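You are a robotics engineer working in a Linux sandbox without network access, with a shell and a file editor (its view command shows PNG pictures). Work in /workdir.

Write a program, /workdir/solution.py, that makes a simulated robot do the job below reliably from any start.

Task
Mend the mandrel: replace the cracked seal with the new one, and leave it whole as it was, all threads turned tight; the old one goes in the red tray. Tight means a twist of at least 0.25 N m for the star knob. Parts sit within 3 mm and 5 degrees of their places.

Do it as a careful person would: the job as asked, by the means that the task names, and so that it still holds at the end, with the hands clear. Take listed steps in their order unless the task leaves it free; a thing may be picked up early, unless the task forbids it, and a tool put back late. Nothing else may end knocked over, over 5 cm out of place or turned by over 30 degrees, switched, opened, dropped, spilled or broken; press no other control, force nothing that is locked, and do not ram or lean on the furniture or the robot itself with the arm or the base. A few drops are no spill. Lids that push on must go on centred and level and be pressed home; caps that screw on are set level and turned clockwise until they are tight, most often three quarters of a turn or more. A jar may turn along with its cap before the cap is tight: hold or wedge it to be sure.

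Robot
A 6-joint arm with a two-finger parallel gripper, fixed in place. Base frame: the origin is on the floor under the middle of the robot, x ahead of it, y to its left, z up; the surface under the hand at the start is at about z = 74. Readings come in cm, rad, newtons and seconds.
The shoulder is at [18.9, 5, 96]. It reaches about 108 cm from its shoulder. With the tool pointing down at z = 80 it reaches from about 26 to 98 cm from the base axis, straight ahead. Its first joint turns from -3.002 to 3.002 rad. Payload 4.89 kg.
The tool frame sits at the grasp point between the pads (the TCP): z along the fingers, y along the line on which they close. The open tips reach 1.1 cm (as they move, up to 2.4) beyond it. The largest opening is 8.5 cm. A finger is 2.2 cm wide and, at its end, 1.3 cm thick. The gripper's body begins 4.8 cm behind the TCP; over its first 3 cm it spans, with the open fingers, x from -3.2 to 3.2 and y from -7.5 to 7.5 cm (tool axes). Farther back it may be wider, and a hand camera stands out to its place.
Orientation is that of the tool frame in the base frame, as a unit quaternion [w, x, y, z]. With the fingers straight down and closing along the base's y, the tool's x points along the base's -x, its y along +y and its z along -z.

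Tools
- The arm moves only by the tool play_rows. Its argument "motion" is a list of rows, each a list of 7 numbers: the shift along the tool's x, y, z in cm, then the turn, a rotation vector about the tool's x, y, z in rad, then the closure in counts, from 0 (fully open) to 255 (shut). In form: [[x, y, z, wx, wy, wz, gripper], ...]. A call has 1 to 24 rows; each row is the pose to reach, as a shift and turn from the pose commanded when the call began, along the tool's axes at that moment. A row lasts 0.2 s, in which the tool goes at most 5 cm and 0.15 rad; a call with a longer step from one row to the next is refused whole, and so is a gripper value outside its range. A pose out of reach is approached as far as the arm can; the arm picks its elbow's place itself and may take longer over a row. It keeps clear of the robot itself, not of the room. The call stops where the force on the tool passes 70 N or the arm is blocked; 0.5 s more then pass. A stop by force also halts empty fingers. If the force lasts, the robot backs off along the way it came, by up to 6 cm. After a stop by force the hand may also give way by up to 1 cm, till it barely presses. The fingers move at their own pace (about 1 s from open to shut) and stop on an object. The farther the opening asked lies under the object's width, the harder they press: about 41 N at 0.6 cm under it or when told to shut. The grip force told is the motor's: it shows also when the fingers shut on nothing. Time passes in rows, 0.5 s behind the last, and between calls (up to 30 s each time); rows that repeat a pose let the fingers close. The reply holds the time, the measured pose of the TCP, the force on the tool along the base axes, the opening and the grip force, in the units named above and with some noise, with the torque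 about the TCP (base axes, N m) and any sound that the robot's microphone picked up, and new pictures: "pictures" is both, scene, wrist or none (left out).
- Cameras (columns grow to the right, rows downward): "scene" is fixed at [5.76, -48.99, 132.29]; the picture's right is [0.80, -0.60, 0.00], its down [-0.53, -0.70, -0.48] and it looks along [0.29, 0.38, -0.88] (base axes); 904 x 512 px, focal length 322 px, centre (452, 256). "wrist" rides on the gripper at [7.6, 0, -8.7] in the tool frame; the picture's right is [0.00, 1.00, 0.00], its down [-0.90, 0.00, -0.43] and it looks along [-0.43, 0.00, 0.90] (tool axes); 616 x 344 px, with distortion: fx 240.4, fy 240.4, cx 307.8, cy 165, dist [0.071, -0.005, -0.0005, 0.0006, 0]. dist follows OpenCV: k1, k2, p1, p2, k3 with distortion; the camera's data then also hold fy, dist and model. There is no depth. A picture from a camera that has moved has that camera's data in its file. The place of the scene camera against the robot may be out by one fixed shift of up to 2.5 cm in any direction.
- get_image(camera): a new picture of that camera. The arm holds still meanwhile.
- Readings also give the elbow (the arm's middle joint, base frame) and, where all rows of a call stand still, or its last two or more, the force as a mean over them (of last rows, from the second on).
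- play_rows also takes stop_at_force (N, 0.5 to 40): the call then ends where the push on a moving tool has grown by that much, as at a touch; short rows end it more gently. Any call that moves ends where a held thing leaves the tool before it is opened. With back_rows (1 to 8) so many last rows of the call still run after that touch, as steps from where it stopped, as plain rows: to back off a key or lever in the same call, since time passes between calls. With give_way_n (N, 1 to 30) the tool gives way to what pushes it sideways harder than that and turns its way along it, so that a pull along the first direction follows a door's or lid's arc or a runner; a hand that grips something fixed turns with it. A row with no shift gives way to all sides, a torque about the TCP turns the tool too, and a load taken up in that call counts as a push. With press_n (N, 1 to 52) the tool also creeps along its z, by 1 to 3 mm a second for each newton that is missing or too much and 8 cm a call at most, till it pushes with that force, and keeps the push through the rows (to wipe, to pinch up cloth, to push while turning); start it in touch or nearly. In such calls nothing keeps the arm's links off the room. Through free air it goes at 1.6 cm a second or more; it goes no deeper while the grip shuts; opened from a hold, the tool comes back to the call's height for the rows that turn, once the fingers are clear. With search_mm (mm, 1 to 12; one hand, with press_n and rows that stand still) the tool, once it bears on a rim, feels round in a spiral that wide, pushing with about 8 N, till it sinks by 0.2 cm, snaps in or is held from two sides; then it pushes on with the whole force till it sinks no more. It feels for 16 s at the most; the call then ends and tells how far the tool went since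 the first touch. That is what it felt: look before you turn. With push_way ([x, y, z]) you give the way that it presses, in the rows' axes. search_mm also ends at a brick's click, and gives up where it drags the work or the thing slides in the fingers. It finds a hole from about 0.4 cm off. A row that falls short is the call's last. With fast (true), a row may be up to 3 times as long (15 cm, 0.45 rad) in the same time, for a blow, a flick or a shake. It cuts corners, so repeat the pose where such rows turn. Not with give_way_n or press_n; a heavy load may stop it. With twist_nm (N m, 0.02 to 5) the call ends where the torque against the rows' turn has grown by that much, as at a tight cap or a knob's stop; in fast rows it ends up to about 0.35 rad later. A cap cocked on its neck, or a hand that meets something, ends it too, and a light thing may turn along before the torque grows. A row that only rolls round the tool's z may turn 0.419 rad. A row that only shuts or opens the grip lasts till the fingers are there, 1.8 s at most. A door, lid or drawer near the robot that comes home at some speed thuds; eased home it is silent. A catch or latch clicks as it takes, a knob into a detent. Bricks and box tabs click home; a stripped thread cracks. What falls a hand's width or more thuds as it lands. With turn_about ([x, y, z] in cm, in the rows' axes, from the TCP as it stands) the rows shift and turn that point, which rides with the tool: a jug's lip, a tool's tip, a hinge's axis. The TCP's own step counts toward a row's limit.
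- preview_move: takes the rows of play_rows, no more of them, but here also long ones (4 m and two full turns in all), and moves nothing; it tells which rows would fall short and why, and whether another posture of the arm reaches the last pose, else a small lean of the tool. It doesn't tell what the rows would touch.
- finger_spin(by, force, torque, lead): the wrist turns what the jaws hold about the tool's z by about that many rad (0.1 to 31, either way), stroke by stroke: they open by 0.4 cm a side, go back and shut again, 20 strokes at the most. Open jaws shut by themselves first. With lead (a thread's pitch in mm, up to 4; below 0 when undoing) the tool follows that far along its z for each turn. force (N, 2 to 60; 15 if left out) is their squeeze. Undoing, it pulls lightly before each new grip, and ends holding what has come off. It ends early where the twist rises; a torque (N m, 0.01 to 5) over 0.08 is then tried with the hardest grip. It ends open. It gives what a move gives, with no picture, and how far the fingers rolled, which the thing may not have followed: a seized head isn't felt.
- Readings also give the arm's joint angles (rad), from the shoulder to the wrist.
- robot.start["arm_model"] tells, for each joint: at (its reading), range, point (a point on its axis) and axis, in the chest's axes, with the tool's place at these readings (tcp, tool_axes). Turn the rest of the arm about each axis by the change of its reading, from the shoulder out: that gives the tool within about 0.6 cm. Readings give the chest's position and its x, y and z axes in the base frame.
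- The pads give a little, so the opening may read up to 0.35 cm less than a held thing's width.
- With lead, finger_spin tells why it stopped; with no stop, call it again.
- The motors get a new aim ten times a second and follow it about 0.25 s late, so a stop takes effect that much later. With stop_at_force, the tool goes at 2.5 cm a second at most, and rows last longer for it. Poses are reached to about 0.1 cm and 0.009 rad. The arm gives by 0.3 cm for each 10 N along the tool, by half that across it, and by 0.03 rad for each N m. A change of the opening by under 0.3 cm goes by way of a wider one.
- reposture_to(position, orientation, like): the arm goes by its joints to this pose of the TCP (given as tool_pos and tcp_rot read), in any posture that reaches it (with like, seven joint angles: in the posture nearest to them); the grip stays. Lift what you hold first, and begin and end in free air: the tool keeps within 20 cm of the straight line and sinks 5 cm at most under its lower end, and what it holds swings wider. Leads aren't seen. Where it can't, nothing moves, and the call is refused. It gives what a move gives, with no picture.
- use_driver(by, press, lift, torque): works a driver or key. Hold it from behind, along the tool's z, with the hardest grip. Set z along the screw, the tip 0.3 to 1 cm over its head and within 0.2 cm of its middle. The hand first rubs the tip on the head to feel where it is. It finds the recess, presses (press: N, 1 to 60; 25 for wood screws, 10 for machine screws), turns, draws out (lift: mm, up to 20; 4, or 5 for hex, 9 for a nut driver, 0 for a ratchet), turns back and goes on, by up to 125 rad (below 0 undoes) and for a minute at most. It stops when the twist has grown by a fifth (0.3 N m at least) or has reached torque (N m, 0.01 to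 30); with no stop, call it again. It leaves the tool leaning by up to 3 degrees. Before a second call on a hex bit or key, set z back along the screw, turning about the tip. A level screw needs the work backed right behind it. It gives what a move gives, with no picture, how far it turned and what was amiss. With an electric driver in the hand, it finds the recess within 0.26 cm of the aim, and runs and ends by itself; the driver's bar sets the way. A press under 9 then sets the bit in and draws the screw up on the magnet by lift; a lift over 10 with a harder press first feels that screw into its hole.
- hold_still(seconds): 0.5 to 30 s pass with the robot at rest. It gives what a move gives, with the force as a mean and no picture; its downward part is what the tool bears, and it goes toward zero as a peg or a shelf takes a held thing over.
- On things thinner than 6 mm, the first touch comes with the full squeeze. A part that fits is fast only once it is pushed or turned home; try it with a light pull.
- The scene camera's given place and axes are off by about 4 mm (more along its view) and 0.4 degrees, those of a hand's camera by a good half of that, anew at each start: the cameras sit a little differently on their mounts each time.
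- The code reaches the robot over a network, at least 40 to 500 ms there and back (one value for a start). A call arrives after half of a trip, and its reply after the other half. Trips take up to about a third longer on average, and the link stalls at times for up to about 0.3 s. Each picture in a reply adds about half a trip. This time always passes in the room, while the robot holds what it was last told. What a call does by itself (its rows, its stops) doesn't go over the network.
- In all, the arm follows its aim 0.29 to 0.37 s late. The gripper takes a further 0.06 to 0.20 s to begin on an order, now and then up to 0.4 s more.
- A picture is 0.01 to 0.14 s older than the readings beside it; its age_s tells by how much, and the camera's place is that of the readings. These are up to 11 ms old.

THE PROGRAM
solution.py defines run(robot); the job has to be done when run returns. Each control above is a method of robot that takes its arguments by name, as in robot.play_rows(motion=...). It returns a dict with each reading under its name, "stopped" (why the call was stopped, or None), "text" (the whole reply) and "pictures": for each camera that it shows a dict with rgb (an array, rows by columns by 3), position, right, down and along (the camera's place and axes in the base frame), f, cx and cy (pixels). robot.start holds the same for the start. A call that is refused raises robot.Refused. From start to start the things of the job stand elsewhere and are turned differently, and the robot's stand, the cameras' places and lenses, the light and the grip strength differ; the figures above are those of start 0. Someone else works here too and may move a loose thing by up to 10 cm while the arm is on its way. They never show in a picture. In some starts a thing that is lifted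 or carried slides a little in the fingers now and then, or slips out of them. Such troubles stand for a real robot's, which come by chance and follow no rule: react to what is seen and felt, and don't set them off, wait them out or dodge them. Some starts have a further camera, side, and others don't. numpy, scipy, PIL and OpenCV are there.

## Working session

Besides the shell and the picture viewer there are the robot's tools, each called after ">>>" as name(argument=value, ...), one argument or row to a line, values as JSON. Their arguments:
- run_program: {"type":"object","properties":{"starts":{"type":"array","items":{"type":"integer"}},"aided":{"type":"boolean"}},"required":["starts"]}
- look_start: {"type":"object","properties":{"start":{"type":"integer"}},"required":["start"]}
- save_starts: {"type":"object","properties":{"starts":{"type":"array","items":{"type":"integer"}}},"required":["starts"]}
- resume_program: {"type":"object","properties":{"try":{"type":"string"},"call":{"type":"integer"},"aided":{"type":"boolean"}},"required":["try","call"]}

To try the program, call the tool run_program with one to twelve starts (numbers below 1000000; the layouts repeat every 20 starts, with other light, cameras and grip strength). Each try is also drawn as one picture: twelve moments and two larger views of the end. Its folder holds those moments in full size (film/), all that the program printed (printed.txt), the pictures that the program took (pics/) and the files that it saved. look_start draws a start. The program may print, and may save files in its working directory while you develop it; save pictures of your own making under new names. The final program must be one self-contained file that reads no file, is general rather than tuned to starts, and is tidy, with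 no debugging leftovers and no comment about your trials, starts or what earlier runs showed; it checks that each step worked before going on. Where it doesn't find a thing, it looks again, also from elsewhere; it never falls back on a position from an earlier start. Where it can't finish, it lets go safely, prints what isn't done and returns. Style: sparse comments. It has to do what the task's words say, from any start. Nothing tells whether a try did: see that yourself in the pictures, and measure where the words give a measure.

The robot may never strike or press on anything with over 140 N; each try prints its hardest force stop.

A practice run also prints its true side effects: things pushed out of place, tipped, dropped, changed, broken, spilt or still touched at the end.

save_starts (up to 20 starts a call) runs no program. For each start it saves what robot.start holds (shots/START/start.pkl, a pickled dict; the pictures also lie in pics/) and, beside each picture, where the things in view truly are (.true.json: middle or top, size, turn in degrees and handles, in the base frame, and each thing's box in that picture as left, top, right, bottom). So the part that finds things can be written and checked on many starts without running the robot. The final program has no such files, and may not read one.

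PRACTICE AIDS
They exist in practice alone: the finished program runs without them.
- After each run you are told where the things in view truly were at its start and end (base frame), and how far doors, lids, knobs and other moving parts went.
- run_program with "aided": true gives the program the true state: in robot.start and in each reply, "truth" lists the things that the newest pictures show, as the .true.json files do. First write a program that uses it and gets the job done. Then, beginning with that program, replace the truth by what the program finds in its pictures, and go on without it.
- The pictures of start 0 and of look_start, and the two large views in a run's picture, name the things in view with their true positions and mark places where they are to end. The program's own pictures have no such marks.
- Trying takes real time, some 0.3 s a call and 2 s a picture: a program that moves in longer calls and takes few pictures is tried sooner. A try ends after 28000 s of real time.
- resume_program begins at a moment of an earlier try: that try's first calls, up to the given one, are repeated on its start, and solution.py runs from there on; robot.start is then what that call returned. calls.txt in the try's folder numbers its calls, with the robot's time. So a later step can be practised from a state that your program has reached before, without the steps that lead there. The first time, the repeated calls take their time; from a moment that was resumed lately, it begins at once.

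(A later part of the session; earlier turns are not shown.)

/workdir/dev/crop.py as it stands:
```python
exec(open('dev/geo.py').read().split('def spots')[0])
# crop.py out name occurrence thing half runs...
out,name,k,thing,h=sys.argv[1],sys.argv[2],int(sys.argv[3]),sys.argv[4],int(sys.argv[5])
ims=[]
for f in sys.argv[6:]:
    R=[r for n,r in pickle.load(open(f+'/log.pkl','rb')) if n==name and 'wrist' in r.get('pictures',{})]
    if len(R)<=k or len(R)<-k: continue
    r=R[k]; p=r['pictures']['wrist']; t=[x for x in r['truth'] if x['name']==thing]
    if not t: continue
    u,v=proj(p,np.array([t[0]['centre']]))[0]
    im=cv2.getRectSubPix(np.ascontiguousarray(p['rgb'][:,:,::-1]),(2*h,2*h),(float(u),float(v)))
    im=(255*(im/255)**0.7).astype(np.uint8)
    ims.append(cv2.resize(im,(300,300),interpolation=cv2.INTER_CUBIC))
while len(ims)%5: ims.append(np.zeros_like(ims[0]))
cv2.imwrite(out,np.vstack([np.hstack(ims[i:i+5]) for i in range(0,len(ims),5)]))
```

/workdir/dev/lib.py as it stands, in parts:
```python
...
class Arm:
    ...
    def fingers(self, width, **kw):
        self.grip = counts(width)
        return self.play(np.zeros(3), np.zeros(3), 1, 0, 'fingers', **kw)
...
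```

>>> run_program(
  starts=[0,1,3,4,7,8,12,13,15,16,18,19],
  aided=true,
)

```text
start 0: the program ran to its end; ended at 166 s after 77 calls; force stops 0; side effects: none; picture: runs/012_start0/film.png
truly, at the start (base frame, cm): new seal middle [53.7, -58.7, 74.9], turned -89.0 degrees; star knob middle [35.0, -51.0, 80.9], turned -180.0 degrees; cracked seal middle [35.0, -51.0, 78.3], turned -180.0 degrees; red tray top [12.3, -51.7, 74.4], turned -151.0 degrees; tray middle [12.3, -51.7, 75.7], turned -151.0 degrees
truly, at the end (base frame, cm): new seal middle [46.8, -53.4, 74.9], turned -91.0 degrees; star knob middle [16.6, -52.5, 75.7], turned 169.0 degrees; cracked seal middle [21.1, -50.7, 74.9], turned 2.0 degrees; red tray top [5.1, -50.4, 74.4], turned -147.0 degrees; leaflet middle [54.2, -75.8, 87.3], turned 174.0 degrees; tray middle [5.1, -50.4, 75.7], turned -147.0 degrees
truly, parts that move: ball valve lever turns from 90 (shut) to 0 (open) degrees: 0 at the start, 0 to 0 on the way, 0 at the end
DROP star knob at [-8.2 -1.8] rests [-18.4  -1.5   1.7] 180 [74.0, 77.5]
DROP cracked seal at [-7.3  0.1] rests [-13.9   0.3   0.9] 180 [74.0, 75.8]
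DROP new seal at [ 6.1 -2.5] rests [11.8 -2.4  0.9] 180 [74.0, 75.8]

start 1: the program ran to its end; ended at 154 s after 77 calls; force stops 0; side effects: none; picture: runs/012_start1/film.png
truly, at the start (base frame, cm): new seal middle [39.4, -73.6, 74.9], turned -117.0 degrees; star knob middle [35.0, -56.0, 80.9], turned -180.0 degrees; cracked seal middle [35.0, -56.0, 78.3], turned -180.0 degrees; red tray top [14.2, -67.0, 74.4], turned -179.0 degrees; tray middle [14.2, -67.0, 75.7], turned -179.0 degrees
truly, at the end (base frame, cm): new seal middle [37.4, -64.2, 75.7], turned -153.0 degrees; star knob middle [49.3, -55.2, 75.7], turned 126.0 degrees; cracked seal middle [29.3, -59.0, 77.1], turned -180.0 degrees; red tray top [14.2, -67.0, 74.4], turned -179.0 degrees; tray middle [14.2, -67.0, 75.7], turned -179.0 degrees; leaflet middle [51.7, -92.6, 87.3], turned -177.0 degrees
truly, parts that move: ball valve lever turns from 90 (shut) to 0 (open) degrees: 0 at the start, 0 to 0 on the way, 0 at the end
DROP star knob at [7.3 0.9] rests [14.3  0.8  1.7] 180 [74.0, 77.5]
DROP cracked seal at [-5.7 -3. ] rests [-5.7 -3.   3.1] 0 [76.2, 78.0]
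DROP new seal at [ 0.3 -1.2] rests [ 2.4 -8.2  1.7] 157 [73.5, 78.0]

start 3: the program ran to its end; ended at 181 s after 77 calls; force stops 0; side effects: none; picture: runs/012_start3/film.png
truly, at the start (base frame, cm): new seal middle [52.0, -54.8, 74.9], turned 129.0 degrees; star knob middle [40.0, -46.0, 80.9], turned -180.0 degrees; cracked seal middle [40.0, -46.0, 78.3], turned -180.0 degrees; red tray top [22.2, -47.5, 74.4], turned 162.0 degrees; tray middle [22.2, -47.5, 75.7], turned 162.0 degrees
truly, at the end (base frame, cm): new seal middle [52.3, -55.1, 74.9], turned 123.0 degrees; star knob middle [54.9, -48.4, 76.3], turned 137.0 degrees; cracked seal middle [33.2, -47.7, 76.6], turned 116.0 degrees; red tray top [22.2, -47.5, 74.4], turned 162.0 degrees; leaflet middle [64.5, -74.7, 87.3], turned 169.0 degrees; tray middle [22.2, -47.5, 75.7], turned 162.0 degrees
truly, parts that move: ball valve lever turns from 90 (shut) to 0 (open) degrees: 0 at the start, 0 to 0 on the way, 0 at the end
DROP star knob at [ 3.6 -0.7] rests [14.9 -2.4  2.3] 90 [73.2, 79.3]
DROP cracked seal at [-6.2 -0.5] rests [-6.8 -1.7  2.6] 68 [72.9, 80.4]
DROP new seal at [ 6.8 -5. ] rests [12.3 -9.1  0.9] 0 [74.0, 75.8]

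start 4: the program ran to its end; ended at 162 s after 68 calls; force stops 0; side effects: none; picture: runs/012_start4/film.png
truly, at the start (base frame, cm): new seal middle [59.1, -49.7, 74.9], turned 83.0 degrees; star knob middle [45.0, -51.0, 80.9], turned -180.0 degrees; cracked seal middle [45.0, -51.0, 78.3], turned -180.0 degrees; red tray top [26.8, -45.5, 74.4], turned 148.0 degrees; tray middle [26.8, -45.5, 75.7], turned 148.0 degrees
truly, at the end (base frame, cm): new seal middle [59.8, -49.4, 74.9], turned 111.0 degrees; star knob middle [49.7, -50.6, 77.9], turned 52.0 degrees; cracked seal middle [45.0, -51.0, 78.3], turned -180.0 degrees; red tray top [26.8, -45.5, 74.4], turned 148.0 degrees; tray middle [26.8, -45.5, 75.7], turned 148.0 degrees; leaflet middle [57.5, -86.7, 87.3], turned 173.0 degrees
DROP star knob at [5.1 0.5] rests [4.9 0.4 3.9] 0 [76.2, 79.7]
DROP new seal at [8.3 0.8] rests [14.8  1.6  0.9] 180 [74.0, 75.8]

start 7: the program ran to its end; ended at 188 s after 77 calls; force stops 0; side effects: none; picture: runs/012_start7/film.png
truly, at the start (base frame, cm): new seal middle [58.6, -64.8, 74.9], turned 119.0 degrees; star knob middle [40.0, -56.0, 80.9], turned -180.0 degrees; cracked seal middle [40.0, -56.0, 78.3], turned -180.0 degrees; red tray top [21.3, -62.3, 74.4], turned 169.0 degrees; tray middle [21.3, -62.3, 75.7], turned 169.0 degrees
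truly, at the end (base frame, cm): new seal middle [53.6, -60.4, 74.9], turned 161.0 degrees; star knob middle [23.5, -50.1, 76.1], turned 39.0 degrees; cracked seal middle [32.1, -58.5, 76.0], turned 7.0 degrees; leaflet middle [59.0, -85.3, 87.3], turned 173.0 degrees; tray middle [20.6, -62.5, 75.7], turned 171.0 degrees
DROP star knob at [-2.5  0.6] rests [-16.5   5.9   2.1] 92 [73.0, 79.3]
DROP cracked seal at [-1.2 -0.4] rests [-7.9 -2.5  2. ] 147 [73.7, 78.4]
DROP new seal at [ 2.3 -1.1] rests [13.6 -4.4  0.9] 0 [74.0, 75.8]

start 8: the program ran to its end; ended at 161 s after 77 calls; force stops 0; side effects: none; picture: runs/012_start8/film.png
truly, at the start (base frame, cm): new seal middle [61.4, -49.7, 74.9], turned 6.0 degrees; star knob middle [50.0, -51.0, 80.9], turned -180.0 degrees; cracked seal middle [50.0, -51.0, 78.3], turned -180.0 degrees; red tray top [34.6, -49.5, 74.4], turned 176.0 degrees; tray middle [34.6, -49.5, 75.7], turned 176.0 degrees
truly, at the end (base frame, cm): new seal middle [55.2, -50.3, 77.1], turned 9.0 degrees; star knob middle [44.3, -48.4, 78.3], turned 25.0 degrees; cracked seal middle [-3.0, -80.8, 76.6], turned 25.0 degrees; red tray top [34.1, -49.5, 74.4], turned 177.0 degrees; tray middle [34.1, -49.5, 75.7], turned 177.0 degrees; leaflet middle [62.5, -88.5, 87.3], turned 177.0 degrees
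truly, parts that move: ball valve lever turns from 90 (shut) to 0 (open) degrees: 0 at the start, 0 to 0 on the way, 0 at the end
DROP star knob at [-6.8  1.3] rests [-5.7  2.6  4.3] 91 [75.2, 81.4]
DROP cracked seal at [-4.1  0.4] rests [-53.  -29.8   2.6] 90 [73.1, 80.1]
DROP new seal at [5.3 0.6] rests [5.2 0.7 3.1] 0 [76.2, 78.0]

start 12: the program ran to its end; ended at 160 s after 77 calls; force stops 0; side effects: none; picture: runs/012_start12/film.png
truly, at the start (base frame, cm): new seal middle [38.3, -46.3, 74.9], turned -38.0 degrees; star knob middle [30.0, -56.0, 80.9], turned -180.0 degrees; cracked seal middle [30.0, -56.0, 78.3], turned -180.0 degrees; red tray top [6.6, -62.9, 74.4], turned -164.0 degrees; tray middle [6.6, -62.9, 75.7], turned -164.0 degrees
truly, at the end (base frame, cm): new seal middle [33.1, -52.3, 77.1], turned -35.0 degrees; star knob middle [8.1, -48.4, 75.7], turned 61.0 degrees; cracked seal middle [15.9, -58.1, 74.9], turned 2.0 degrees; red tray top [6.5, -62.9, 74.4], turned -164.0 degrees; tray middle [6.5, -62.9, 75.7], turned -164.0 degrees; leaflet middle [48.5, -84.1, 87.3], turned -177.0 degrees
truly, parts that move: ball valve lever turns from 90 (shut) to 0 (open) degrees: 0 at the start, 0 to 0 on the way, 0 at the end
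DROP star knob at [-6.1 -0.8] rests [-21.9   7.6   1.7] 180 [74.0, 77.5]
DROP cracked seal at [-7.5 -2.2] rests [-14.1  -2.1   0.9] 180 [74.0, 75.8]
DROP new seal at [3.2 3.7] rests [3.1 3.7 3.1] 0 [76.2, 78.0]

start 13: the program ran to its end; ended at 154 s after 77 calls; force stops 0; side effects: none; picture: runs/012_start13/film.png
truly, at the start (base frame, cm): new seal middle [43.3, -67.0, 74.9], turned -49.0 degrees; star knob middle [35.0, -56.0, 80.9], turned -180.0 degrees; cracked seal middle [35.0, -56.0, 78.3], turned -180.0 degrees; red tray top [19.2, -48.4, 74.4], turned 160.0 degrees; tray middle [19.2, -48.4, 75.7], turned 160.0 degrees
truly, at the end (base frame, cm): new seal middle [41.1, -64.3, 74.9], turned -62.0 degrees; star knob middle [21.0, -64.9, 76.1], turned -158.0 degrees; cracked seal middle [30.1, -53.3, 77.1], turned -179.0 degrees; leaflet middle [60.8, -84.9, 87.3], turned -178.0 degrees; tray middle [19.2, -48.4, 75.7], turned 160.0 degrees
truly, parts that move: ball valve lever turns from 90 (shut) to 0 (open) degrees: 0 at the start, 0 to 0 on the way, 0 at the end
DROP star knob at [-1.3 -0.6] rests [-14.   -8.9   2.1] 92 [73.0, 79.3]
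DROP cracked seal at [-4.2  2. ] rests [-4.9  2.7  3.1] 0 [76.2, 78.0]
DROP new seal at [ 1.4 -1.9] rests [ 6.1 -8.3  0.9] 0 [74.0, 75.8]

start 15: the program ran to its end; ended at 175 s after 83 calls; force stops 0; side effects: none; picture: runs/012_start15/film.png
truly, at the start (base frame, cm): new seal middle [68.9, -37.7, 74.9], turned -142.0 degrees; star knob middle [50.0, -46.0, 80.9], turned -180.0 degrees; cracked seal middle [50.0, -46.0, 78.3], turned -180.0 degrees; red tray top [32.6, -56.9, 74.4], turned 176.0 degrees; tray middle [32.6, -56.9, 75.7], turned 176.0 degrees; ball valve lever middle [15.6, -81.5, 78.8], turned to 0.0 degrees (shut 90.0, open 0.0); brass coupling middle [4.0, -79.0, 75.4], turned 150.0 degrees
truly, at the end (base frame, cm): new seal middle [52.2, -44.3, 78.6], turned -150.0 degrees; star knob middle [76.3, -45.0, 76.1], turned 164.0 degrees; cracked seal middle [45.9, -48.6, 77.1], turned 180.0 degrees; red tray top [32.6, -56.9, 74.4], turned 176.0 degrees; tray middle [32.6, -56.9, 75.7], turned 176.0 degrees; leaflet middle [81.0, -68.0, 87.3], turned 167.0 degrees
truly, parts that move: ball valve lever turns from 90 (shut) to 0 (open) degrees: 0 at the start, 0 to 0 on the way, 0 at the end
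DROP star knob at [ 7.8 -3. ] rests [26.3  1.   2.1] 92 [73.9, 78.4]
DROP cracked seal at [-4.2 -2.6] rests [-4.1 -2.6  3.1] 0 [76.2, 78.0]
DROP new seal at [3.2 1.4] rests [2.2 1.7 4.6] 46 [75.5, 81.6]

start 16: the program ran to its end; ended at 166 s after 77 calls; force stops 0; side effects: none; picture: runs/012_start16/film.png
truly, at the start (base frame, cm): new seal middle [51.7, -50.8, 74.9], turned 173.0 degrees; star knob middle [40.0, -51.0, 80.9], turned -180.0 degrees; cracked seal middle [40.0, -51.0, 78.3], turned -180.0 degrees; red tray top [17.6, -55.8, 74.4], turned 141.0 degrees; tray middle [17.6, -55.8, 75.7], turned 141.0 degrees
truly, at the end (base frame, cm): new seal middle [48.3, -50.8, 76.6], turned 90.0 degrees; star knob middle [24.5, -52.4, 75.7], turned 156.0 degrees; cracked seal middle [35.2, -52.2, 77.1], turned -180.0 degrees; red tray top [16.2, -56.6, 74.4], turned 134.0 degrees; leaflet middle [63.3, -69.3, 87.3], turned 178.0 degrees; tray middle [16.2, -56.6, 75.7], turned 134.0 degrees
truly, parts that move: ball valve lever turns from 90 (shut) to 0 (open) degrees: 0 at the start, 0 to 0 on the way, 0 at the end
DROP star knob at [-2.5 -0.2] rests [-15.5  -1.4   1.7] 180 [74.0, 77.5]
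DROP cracked seal at [-4.7 -1.1] rests [-4.8 -1.2  3.1] 0 [76.2, 78.0]
DROP new seal at [3.8 0.1] rests [8.3 0.2 2.6] 90 [73.5, 79.7]

start 18: the program ran to its end; ended at 154 s after 77 calls; force stops 0; side effects: none; picture: runs/012_start18/film.png
truly, at the start (base frame, cm): new seal middle [54.3, -63.9, 74.9], turned -52.0 degrees; star knob middle [40.0, -56.0, 80.9], turned 180.0 degrees; cracked seal middle [40.0, -56.0, 78.3], turned 180.0 degrees; red tray top [17.2, -64.9, 74.4], turned 164.0 degrees; tray middle [17.2, -64.9, 75.7], turned 164.0 degrees
truly, at the end (base frame, cm): new seal middle [57.0, -59.5, 74.9], turned -56.0 degrees; star knob middle [20.4, -50.8, 76.1], turned 80.0 degrees; cracked seal middle [40.0, -56.0, 78.3], turned -178.0 degrees; red tray top [17.2, -64.9, 74.4], turned 164.0 degrees; leaflet middle [62.5, -86.0, 87.3], turned -179.0 degrees; tray middle [17.2, -64.9, 75.7], turned 164.0 degrees
DROP star knob at [-3.9  1.2] rests [-19.6   5.2   2.1] 92 [73.0, 79.3]
DROP cracked seal at [-7.7 -3. ] rests [0.  0.  4.3] 0 [77.4, 79.2]
DROP new seal at [ 6.7 -3.7] rests [17.  -3.5  0.9] 0 [74.0, 75.8]

start 19: the program ran to its end; ended at 184 s after 77 calls; force stops 0; side effects: none; picture: runs/012_start19/film.png
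truly, at the start (base frame, cm): new seal middle [46.6, -54.3, 74.9], turned -145.0 degrees; star knob middle [35.0, -51.0, 80.9], turned -180.0 degrees; cracked seal middle [35.0, -51.0, 78.3], turned -180.0 degrees; red tray top [12.6, -52.7, 74.4], turned 152.0 degrees; tray middle [12.6, -52.7, 75.7], turned 152.0 degrees
truly, at the end (base frame, cm): new seal middle [43.7, -52.7, 74.9], turned -31.0 degrees; star knob middle [27.0, -44.8, 76.1], turned 46.0 degrees; cracked seal middle [26.8, -49.8, 76.4], turned 136.0 degrees; red tray top [12.6, -52.7, 74.4], turned 152.0 degrees; leaflet middle [51.3, -82.7, 87.3], turned -177.0 degrees; tray middle [12.6, -52.7, 75.7], turned 152.0 degrees
truly, parts that move: ball valve lever turns from 90 (shut) to 0 (open) degrees: 0 at the start, 0 to 0 on the way, 0 at the end
DROP star knob at [-1.6 -0.3] rests [-8.   6.2  2.1] 92 [73.9, 78.4]
DROP cracked seal at [-4.3 -0.3] rests [-8.2  1.2  2.4] 130 [73.4, 79.5]
DROP new seal at [ 6.3 -1.8] rests [ 8.7 -1.7  0.9] 180 [74.0, 75.8]
```

```bash
cd /workdir; grep preview runs/012_start0/log.txt | cut -c1-900; python3 dev/crop.py dev/a.png "v star knob" 1 "star knob" 50 runs/012_start{0,1,3,4,7,8,12,13,18,19};python3 dev/crop.py dev/b.png "v star knob" 3 "star knob" 50 runs/012_start{0,1,3,4,7,8,12,13,18,19}; python3 -c "
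import cv2,numpy as np
cv2.imwrite('dev/m.png',np.vstack([cv2.imread(f'dev/{c}.png') for c in 'ab']))"
python3 dev/crop.py dev/a.png "v cracked seal" 3 "cracked seal" 60 runs/012_start{0,1,3,7,8,12,13,15,16,19};python3 dev/crop.py dev/b.png "v new seal" 3 "new seal" 60 runs/012_start{0,1,3,4,8,12,13,15,16,19}; python3 -c "
import cv2,numpy as np
cv2.imwrite('dev/z.png',np.vstack([cv2.imread(f'dev/{c}.png') for c in 'ab']))"
```

```text
preview {'stopped': None, 'text': 'every row is in reach', 'every row is in reach': '', 'truth': [{'name': 'new seal', 'centre': [53.7, -58.7, 74.9], 'size': [5.2, 5.2, 1.8], 'yaw': -89.0, 'tilt': 0, 'foot_top_z': [74.0, 75.8]}, {'name': 'star knob', 'centre': [35.0, -51.0, 80.9], 'size': [4.4, 4.5, 3.5], 'yaw': -180.0, 'tilt': 0, 'foot_top_z': [79.2, 82.7]}, {'name': 'cracked seal', 'centre': [35.0, -51.0, 78.3], 'size': [5.2, 5.2, 1.8], 'yaw': -180.0, 'tilt': 0, 'foot_top_z': [77.4, 79.2]}, {'name': 'red tray', 'top': [12.3, -51.7, 74.4], 'size': [14.4, 10.4], 'yaw': -151.0}, {'name': 'tray', 'centre': [12.3, -51.7, 75.7], 'size': [15.0, 11.0, 3.5], 'yaw': -151.0, 'tilt': 0, 'foot_top_z': [74.0, 77.5]}, {'name': 'leaflet', 'centre': [54.2, -75.8, 87.3], 'size': [42.0, 19.3, 26.5], 'yaw': 174.0, 'tilt': 0, 'foot_top_z': [74.0, 100.5]}]}
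preview {'stopped': None, 'text': 'would fall short: row 1 (row 1: joint 3 at its end (1 is at the shoulder); short by 23.8 cm and 0.0 rad; no clear posture reaches the last pose from here)', 'would fall short': 'row 1 (row 1: joint 3 at its end (1 is at the shoulder); short by 23.8 cm and 0.0 rad; no clear posture reaches the last pose from here)', 'truth': [{'name': 'new seal', 'centre': [53.7, -58.7, 74.9], 'size': [5.2, 5.2, 1.8], 'yaw': -89.0, 'tilt': 0, 'foot_top_z': [74.0, 75.8]}, {'name': 'star knob', 'centre': [35.0, -51.0, 80.9], 'size': [4.4, 4.5, 3.5], 'yaw': -180.0, 'tilt': 0, 'foot_top_z': [79.2, 82.7]}, {'name': 'cracked seal', 'centre': [35.0, -51.0, 78.3], 'size': [5.2, 5.2, 1.8], 'yaw': -180.0, 'tilt': 0, 'foot_top_z': [77.4, 79.2]}, {'name': 'red tray', 'top': [12.3, -51.7, 74.4], 'size': [14.4, 10.4], 'yaw': -151.0}, {'name': 'tray', 'centre': [12.3, -51.7, 75.7], 'si
```

View /workdir/dev/m.png

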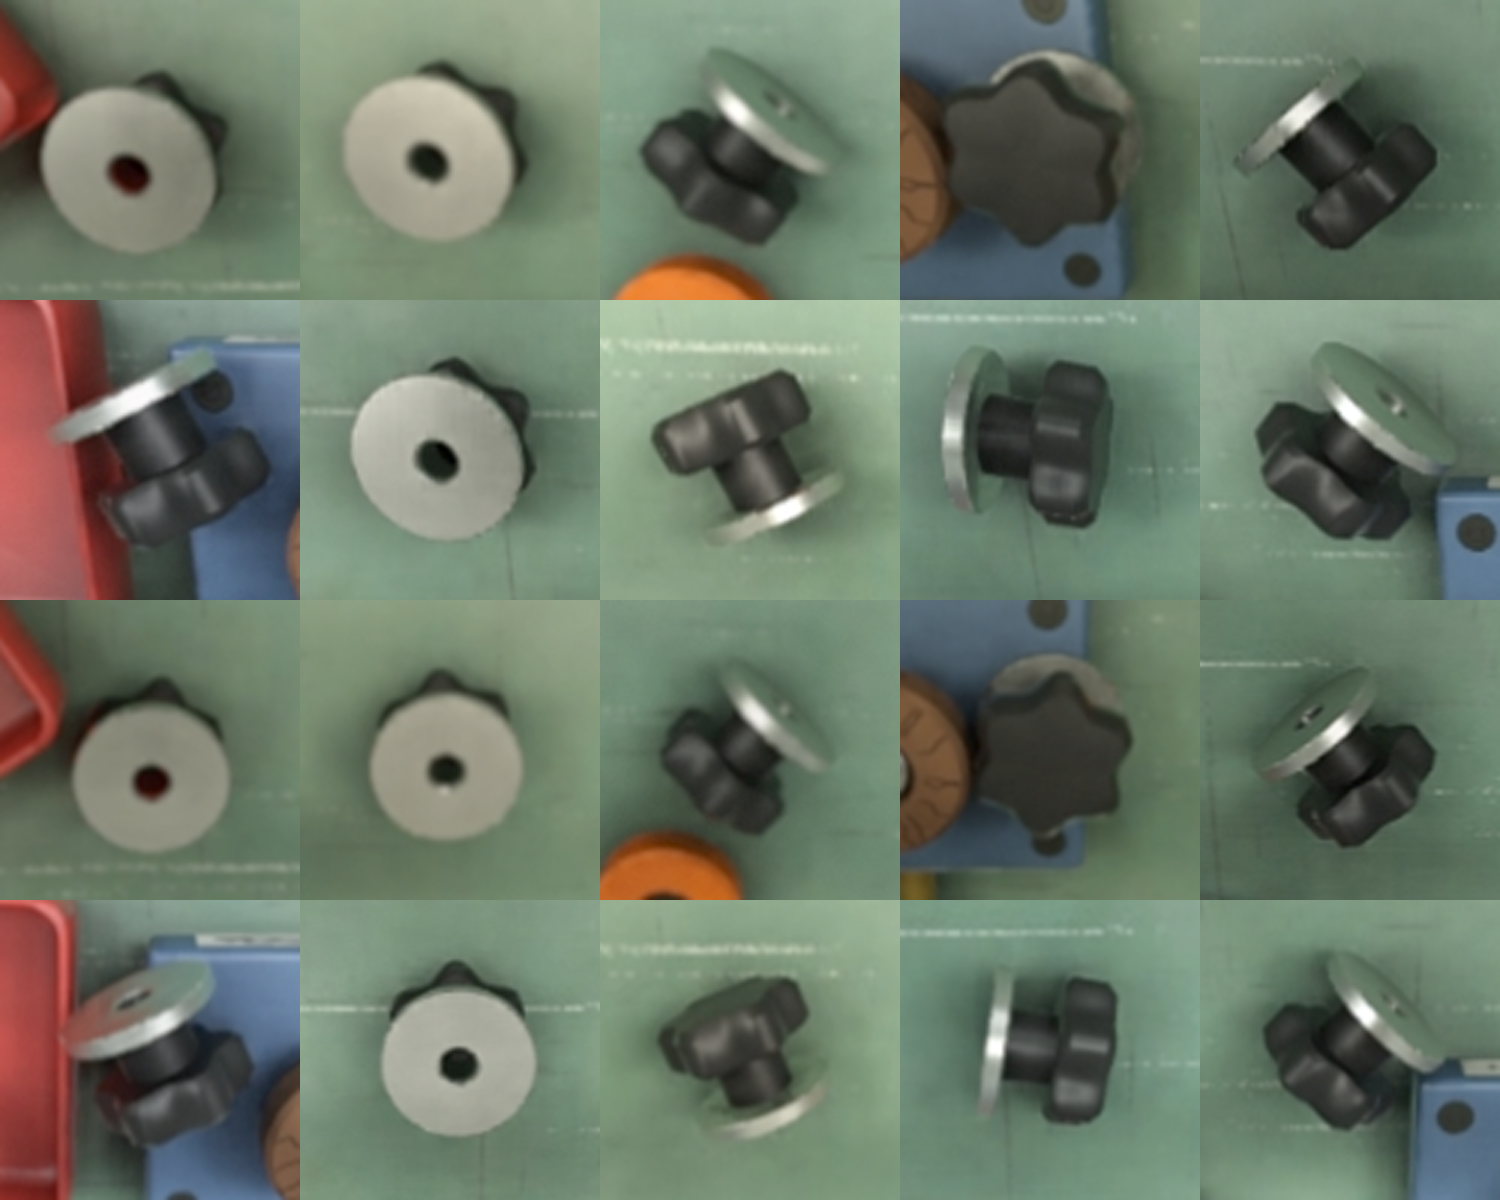

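View /workdir/dev/z.png

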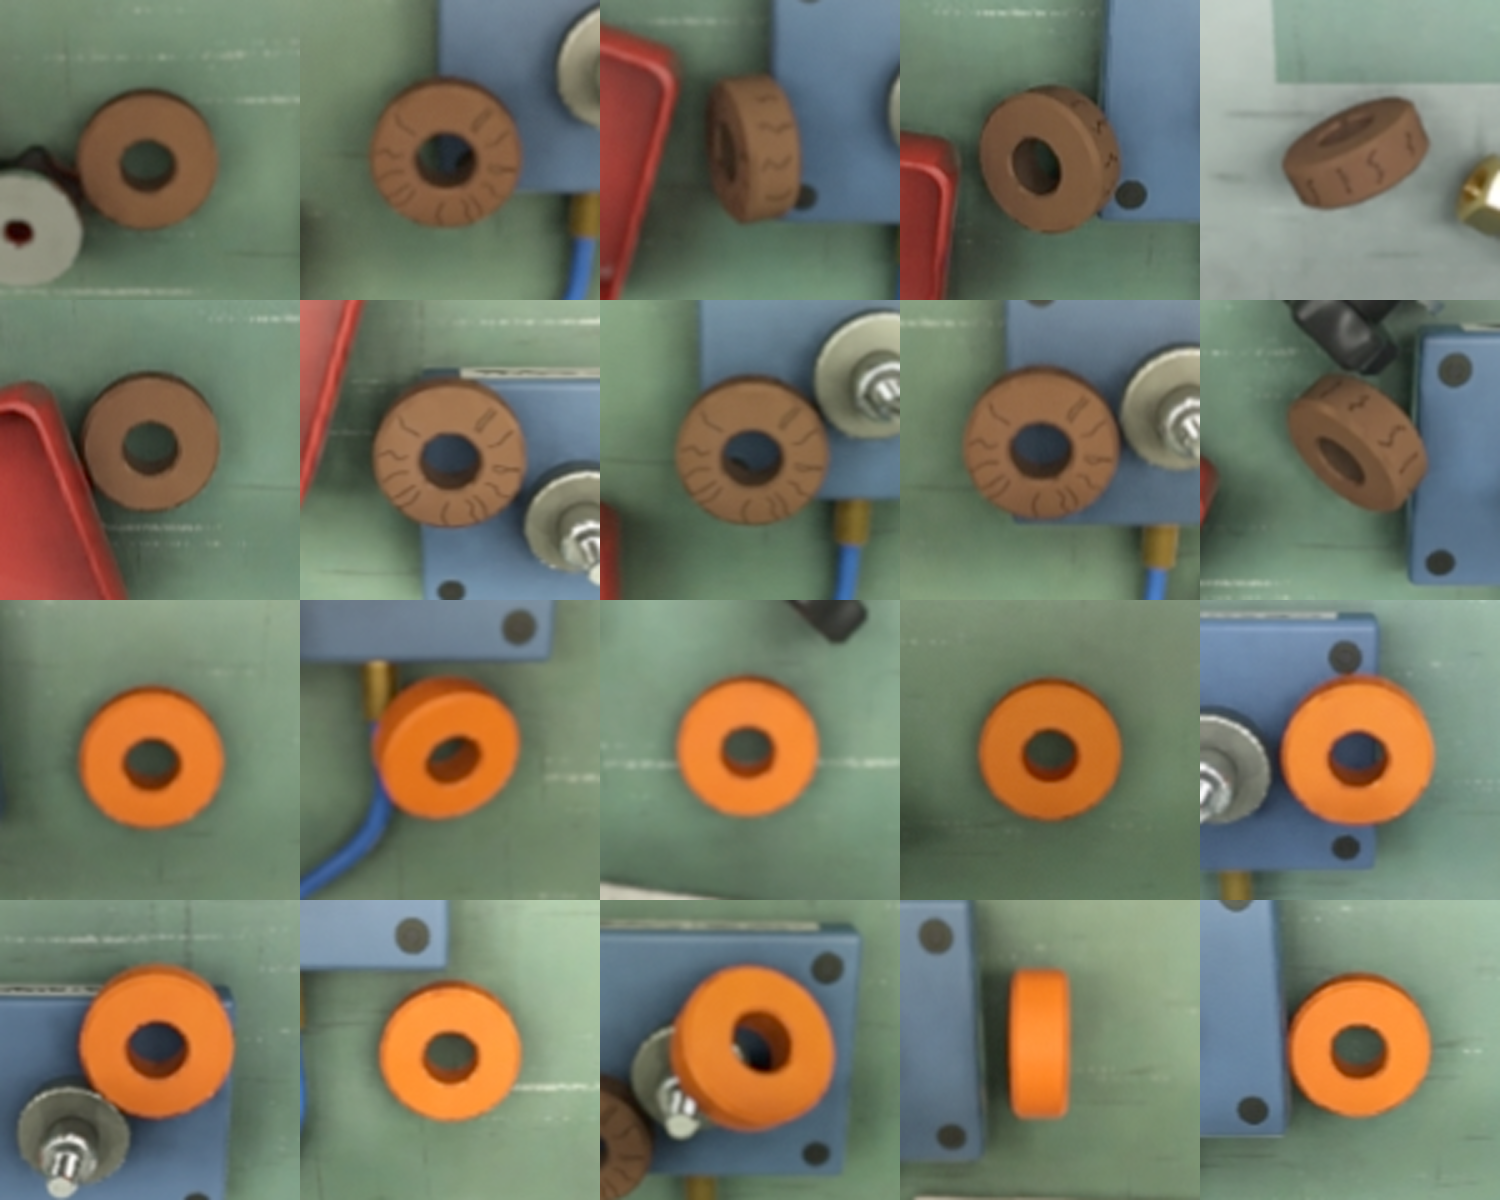

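```bash
cd /workdir; mkdir -p src; cat > src/a_vision.py <<'E'
"""Replace the mandrel's cracked seal. Lengths are in cm, angles in rad."""
from dataclasses import dataclass
from itertools import combinations

import cv2
import numpy as np
from scipy.optimize import least_squares
from scipy.spatial.transform import Rotation

BENCH = 74.0
PLATE_HALF = np.array([6.0, 5.0])
PLATE_TOP = BENCH + 2.2
SCREWS = np.array([[4.8, 3.8], [-4.8, 3.8], [-4.8, -3.8], [4.8, -3.8]])
SEAT = BENCH + 3.4
STUD_TOP = BENCH + 6.8
PITCH = 0.15
TRAY_HALF = np.array([7.5, 5.5])
TRAY_FLOOR = BENCH + 0.4
TRAY_RIM = BENCH + 3.5
MAT_COLOUR = np.array([112, 140, 122], np.float32)
UP = np.array([0.0, 0.0, 1.0])
deg = np.radians
norm = np.linalg.norm


class Failed(Exception):
    """The job cannot go on."""


class Slipped(Exception):
    """The held part has left the fingers."""


def ramp(x, low, high):
    return np.clip((x - low) / (high - low), 0, 1)


def wrap(angle, period=2 * np.pi):
    return (angle + period / 2) % period - period / 2


def heading(angle):
    return np.array([np.cos(angle), np.sin(angle)])


def bearing(vector):
    return np.arctan2(vector[1], vector[0])


def turned(points, angle):
    return points @ np.array([heading(angle), heading(angle + np.pi / 2)])


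def disc(radius):
    return cv2.getStructuringElement(cv2.MORPH_ELLIPSE, (2 * round(radius) + 1,) * 2)


# ---------------------------------------------------------------- pictures

def mat_gains(rgb):
    """Channel gains that give the green mat its usual colour."""
    pixels = cv2.blur(rgb, (7, 7))[::3, ::3].reshape(-1, 3).astype(np.float32) + 1
    pixels = pixels[(pixels[:, 1] > 70) & (pixels[:, 1] < 240)]
    if len(pixels) < 200:
        return np.ones(3, np.float32)
    tint = np.log(pixels[:, [0, 2]] / pixels[:, [1]])
    green = -tint.sum(1) - 0.5 * abs(tint[:, 0] - tint[:, 1])
    alike = green > np.quantile(green, 0.97)
    for _ in range(2):
        alike = norm(tint - np.median(tint[alike], 0), axis=1) < 0.08
    return MAT_COLOUR / np.median(pixels[alike], 0)


def colour_masks(rgb, gains):
    """How much each pixel looks like each material, from 0 to 1."""
    image = cv2.GaussianBlur(rgb.astype(np.float32), (0, 0), 0.7) * gains
    r, g, b = cv2.split(image)
    most, least = image.max(2), image.min(2)
    chroma = (most - least) / (most + least + 20)
    warm = ramp((r - g) / (r + g + 10), 0.06, 0.14)
    rubber = ramp((g - b) / np.maximum(r - b, 5), 0.14, 0.24)
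    vivid = np.maximum(ramp((r - b) / (r + b + 10), 0.5, 0.6), ramp(r, 145, 175))
    dark = ramp(g, 90, 55) * ramp(chroma, 0.2, 0.12)
    green = (g - np.maximum(r, b * 1.05)) / (g + 10)
    return {
        "orange": warm * rubber * vivid,
        "brown": warm * rubber * (1 - vivid),
        "red": warm * (1 - rubber) * ramp(r - b, 15, 30),
        "blue": ramp((b - g) / (b + g + 10), -0.02, 0.12) * ramp((b - r) / (b + r + 10), 0.04, 0.2),
        "dark": dark,
        "grey": np.maximum(dark, ramp(chroma, 0.08, 0.04)),
        "white": ramp(least, 175, 195) * ramp(chroma, 0.1, 0.06),
        "mat": ramp(green, 0.01, 0.05) * ramp(g, 45, 60),
    }


class Grid:
    """A square of cells on a level plane."""

    def __init__(self, centre, half, cell):
        self.cell = cell
        self.corner = np.asarray(centre[:2]) - half
        steps = np.arange(0, 2 * half, cell)
        self.points = self.corner + np.stack(np.meshgrid(steps, steps), -1)

    def at(self, z):
        return np.dstack([self.points, np.full(self.points.shape[:2], z)])

    def read(self, cells, points):
        index = np.rint((points[..., :2] - self.corner) / self.cell).astype(int)
        index = np.clip(index, 0, len(cells) - 1)
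        return cells[index[..., 1], index[..., 0]]

    def blobs(self, mask, smallest, largest, thinnest=0):
        """Outlines of the patches whose area is within the limits."""
        solid = cv2.morphologyEx((mask > 0.5).astype(np.uint8), cv2.MORPH_OPEN, disc(thinnest / 2 / self.cell))
        count, labels, stats, _ = cv2.connectedComponentsWithStats(solid)
        return [self.points[labels == i].astype(np.float32) for i in range(1, count)
                if smallest < stats[i, cv2.CC_STAT_AREA] * self.cell ** 2 < largest]


class View:
    """One picture, with the pose of its camera (axes: right, down, along)."""

    def __init__(self, picture, gains, position, rotation):
        self.lens = np.array([[picture["f"], 0, picture["cx"]],
                              [0, picture.get("fy", picture["f"]), picture["cy"]], [0, 0, 1]])
        self.distortion = picture.get("dist", [0] * 5)
        self.masks = colour_masks(picture["rgb"], gains)
        self.position, self.rotation = np.asarray(position, float), rotation

    def sample(self, material, points):
        """A material's mask where a 2-D array of points appears; 0 outside the picture."""
        local = (points - self.position) @ self.rotation.as_matrix()
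        x, y = np.moveaxis(local[..., :2] / np.maximum(local[..., 2:], 1e-3), -1, 0)
        k1, k2, p1, p2, k3 = self.distortion
        rr = np.minimum(x * x + y * y, 4)
        radial = 1 + rr * (k1 + rr * (k2 + rr * k3))
        u = self.lens[0, 0] * (x * radial + 2 * p1 * x * y + p2 * (rr + 2 * x * x)) + self.lens[0, 2]
        v = self.lens[1, 1] * (y * radial + p1 * (rr + 2 * y * y) + 2 * p2 * x * y) + self.lens[1, 2]
        u, v = (np.clip(c, -9, 9999).astype(np.float32) for c in (u, v))
        return cv2.remap(self.masks[material], u, v, cv2.INTER_LINEAR)

    def blobs(self, material, grid, z, *limits):
        return grid.blobs(self.sample(material, grid.at(z)), *limits)


def plate_candidates(view):
    """Blue patches of the plate's size, those with mat all round them first."""
    grid = Grid([0, 0], 100, 0.3)
    found = []
    for blob in view.blobs("blue", grid, PLATE_TOP, 35, 220, 1.6):
        centre = np.array(cv2.minAreaRect(blob)[0])
        around = Grid(centre, 11, 0.5)
        outside = norm(around.points - centre, axis=2) > 8
        found.append((view.sample("mat", around.at(BENCH))[outside].mean(), centre))
    return [entry for entry in found if entry[0] > 0.2]


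def screw_heads(view, near):
    """Round holes of a screw head's size in the blue of the plate."""
    grid = Grid(near, 13, 0.05)
    holes = grid.blobs(1 - view.sample("blue", grid.at(PLATE_TOP)), 0.35, 1.9)
    return np.array([hole.mean(0) for hole in holes
                     if len(hole) * grid.cell ** 2 > 0.68 * np.pi * cv2.minEnclosingCircle(hole)[1] ** 2]).reshape(-1, 2)


def match_screws(heads, centre, angle, within):
    """Pairs of a seen head and its offset on the plate."""
    expected = centre + turned(SCREWS, angle)
    return [(head, SCREWS[i]) for head in heads for i in range(4) if norm(head - expected[i]) < within]


def plate_pose(view, near):
    """Centre and direction of the plate whose screws show, or None."""
    heads = screw_heads(view, near)
    for a, b in combinations(heads, 2):
        for screw in SCREWS[:2]:
            centre, angle = (a + b) / 2, wrap(bearing(a - b) - bearing(screw), np.pi)
            if len(match_screws(heads, centre, angle, 0.5)) == 4:
                return centre, angle
    return None
E
cat > dev/off.py <<'E'
import pickle,sys,glob,json,time
for f in sorted(glob.glob('/workdir/src/[ab]_*.py')): exec(open(f).read())
np.set_printoptions(precision=2,suppress=True,linewidth=200)
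def picview(p,g=None):
    g=mat_gains(p['rgb']) if g is None else g
    M=np.array([p['right'],p['down'],p['along']]).T
    return View(p,g,p['position'],Rotation.from_matrix(M))
def paint(v):
    C=dict(mat=(60,130,60),grey=(150,150,150),white=(255,255,255),blue=(255,80,0),red=(0,0,200),brown=(0,255,255),orange=(0,140,255),dark=(255,0,255))
    im=np.zeros(v.masks['mat'].shape+(3,),np.float32)
    for k,c in C.items():
        a=v.masks[k][...,None]; im=im*(1-a)+a*np.array(c)
    return im.astype(np.uint8)
def sheet(ims,cols,out,sc=1):
    ims=[cv2.resize(i,None,fx=sc,fy=sc,interpolation=cv2.INTER_AREA if sc<1 else cv2.INTER_CUBIC) for i in ims]
    while len(ims)%cols: ims.append(np.zeros_like(ims[0]))
    cv2.imwrite(out,np.vstack([np.hstack(ims[i:i+cols]) for i in range(0,len(ims),cols)]))
def load(f): return pickle.load(open(f+'/log.pkl','rb'))
def pics(L,name): return [r for n,r in L if n==name and 'wrist' in r.get('pictures',{})]
def truth(r,name):
    t=[x for x in r['truth'] if x['name']==name]; return t[0] if t else None
E
cat > dev/t1.py <<'E'
exec(open('dev/off.py').read())
ims=[]
for s in range(20):
    r=pickle.load(open(f'shots/{s}/start.pkl','rb'))
    t={x['name']:x for x in json.load(open(f'shots/{s}/pics/000_scene.true.json'))['things']}
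    k=np.array(t['star knob']['centre'][:2]); t0=time.time()
    for c in ('scene','wrist'):
        v=picview(r['pictures'][c])
        print(s,c,MAT_COLOUR/mat_gains(r['pictures'][c]['rgb']),[(round(float(a),2),b-k) for a,b in plate_candidates(v)],round(time.time()-t0,2))
ims=[]
for s in (0,1,3,7,8,13,15,19):
    L=load(f'runs/012_start{s}'); g=mat_gains(pics(L,'survey')[0]['pictures']['wrist']['rgb'])
    for n,i in (('after new seal',0),('v star knob',3)):
        R=pics(L,n); ims.append(paint(picview(R[i]['pictures']['wrist'],g)))
sheet(ims,4,'dev/m.png',0.72)
E
python3 dev/t1.py
```

```text
0 scene [103. 130.  97.] [(0.85, array([-0.86,  0.95])), (0.22, array([ 5.18, 87.5 ]))] 0.6
0 wrist [104. 129. 100.] [(0.25, array([ 13.3 , -22.44])), (0.97, array([ 0.6 , -0.25]))] 0.79
1 scene [134. 153. 114.] [(0.22, array([  8.06, -33.98])), (0.76, array([2.25, 0.7 ]))] 0.38
1 wrist [107. 128.  96.] [(0.8, array([-0.6, -0.2]))] 0.52
2 scene [105. 126. 100.] [(0.5, array([-6.16,  0.85]))] 0.39
2 wrist [138. 167. 135.] [(0.58, array([-1.75, -0.15]))] 0.55
3 scene [102. 132. 105.] [(0.35, array([ 18.7 , -24.29])), (0.77, array([-1.02, -2.32]))] 0.22
3 wrist [ 94. 126.  98.] [(0.86, array([-0.05, -0.3 ]))] 0.34
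4 scene [108. 129.  99.] [(0.2, array([-43. , -47.8])), (0.37, array([-30.85,  86.45]))] 0.28
4 wrist [ 96. 122.  90.] [(0.66, array([-1.31,  0.1 ]))] 0.4
5 scene [120. 144. 114.] [] 0.17
5 wrist [136. 171. 131.] [(0.65, array([-1.05,  0.2 ]))] 0.29
6 scene [135. 164. 134.] [(0.88, array([0.15, 2.  ]))] 0.17
6 wrist [104. 132. 104.] [(0.68, array([-0.6 ,  0.35]))] 0.27
7 scene [ 91. 126. 101.] [(0.8, array([2.65, 2.2 ]))] 0.18
7 wrist [ 86. 115.  90.] [(0.22, array([ 30.93, -28.14])), (0.38, array([ 13.45, -23.75])), (0.92, array([ 0.1 , -0.05]))] 0.31
8 scene [126. 161. 142.] [] 0.18
8 wrist [109. 143. 124.] [(0.21, array([  5.79, -35.53])), (0.62, array([-1.2, -0.1]))] 0.3
9 scene [174. 193. 146.] [] 0.18
9 wrist [156. 180. 128.] [] 0.3
10 scene [ 92. 125.  97.] [(0.75, array([-1.3 ,  1.95]))] 0.21
10 wrist [ 94. 126.  97.] [(0.23, array([ 18.47, -18.51])), (0.67, array([-0.1 ,  0.15]))] 0.35
11 scene [113. 139. 100.] [(0.78, array([-1.85,  2.5 ]))] 0.22
11 wrist [116. 146. 106.] [(0.69, array([-0.05,  0.4 ]))] 0.35
12 scene [ 96. 142. 124.] [(0.67, array([ 1.85, -1.1 ]))] 0.22
12 wrist [126. 156. 128.] [(0.81, array([-0.85,  0.1 ]))] 0.37
13 scene [126. 154. 121.] [] 0.23
13 wrist [119. 145. 112.] [(0.23, array([ 17.33, -27.56])), (0.56, array([0.45, 0.1 ]))] 0.4
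14 scene [ 98. 130. 114.] [(0.88, array([-0.45, -2.4 ]))] 0.2
14 wrist [ 82. 115. 101.] [(0.3, array([  8.86, -29.76])), (0.6, array([-3.84, -0.01]))] 0.33
15 scene [130. 151. 114.] [(0.2, array([-33.75, -51.45])), (0.32, array([-29.15,  64.84]))] 0.19
15 wrist [123. 154. 117.] [(0.7, array([-1.05, -0.3 ]))] 0.31
16 scene [116. 135. 103.] [(0.75, array([-2.52, -1.86])), (0.45, array([-10.39,  92.92]))] 0.18
16 wrist [108. 134.  99.] [(0.22, array([ 14.59, -16.47])), (0.84, array([-0.5, -0.4]))] 0.33
17 scene [123. 153. 127.] [(0.34, array([-104.45,  -50.55])), (0.74, array([ 0.76, -0.61]))] 0.21
17 wrist [108. 144. 117.] [(0.22, array([ 40.73, -14.92])), (0.4, array([ 22.21, -11.28])), (0.43, array([0.85, 0.3 ]))] 0.34
18 scene [123. 155. 132.] [(0.86, array([-3.05, -3.2 ]))] 0.15
18 wrist [120. 161. 133.] [(0.79, array([-0.35, -0.2 ]))] 0.24
19 scene [124. 153. 124.] [] 0.17
19 wrist [119. 155. 124.] [(0.25, array([ 30.06, -29.08])), (0.9, array([-0.15,  0.35]))] 0.26
```

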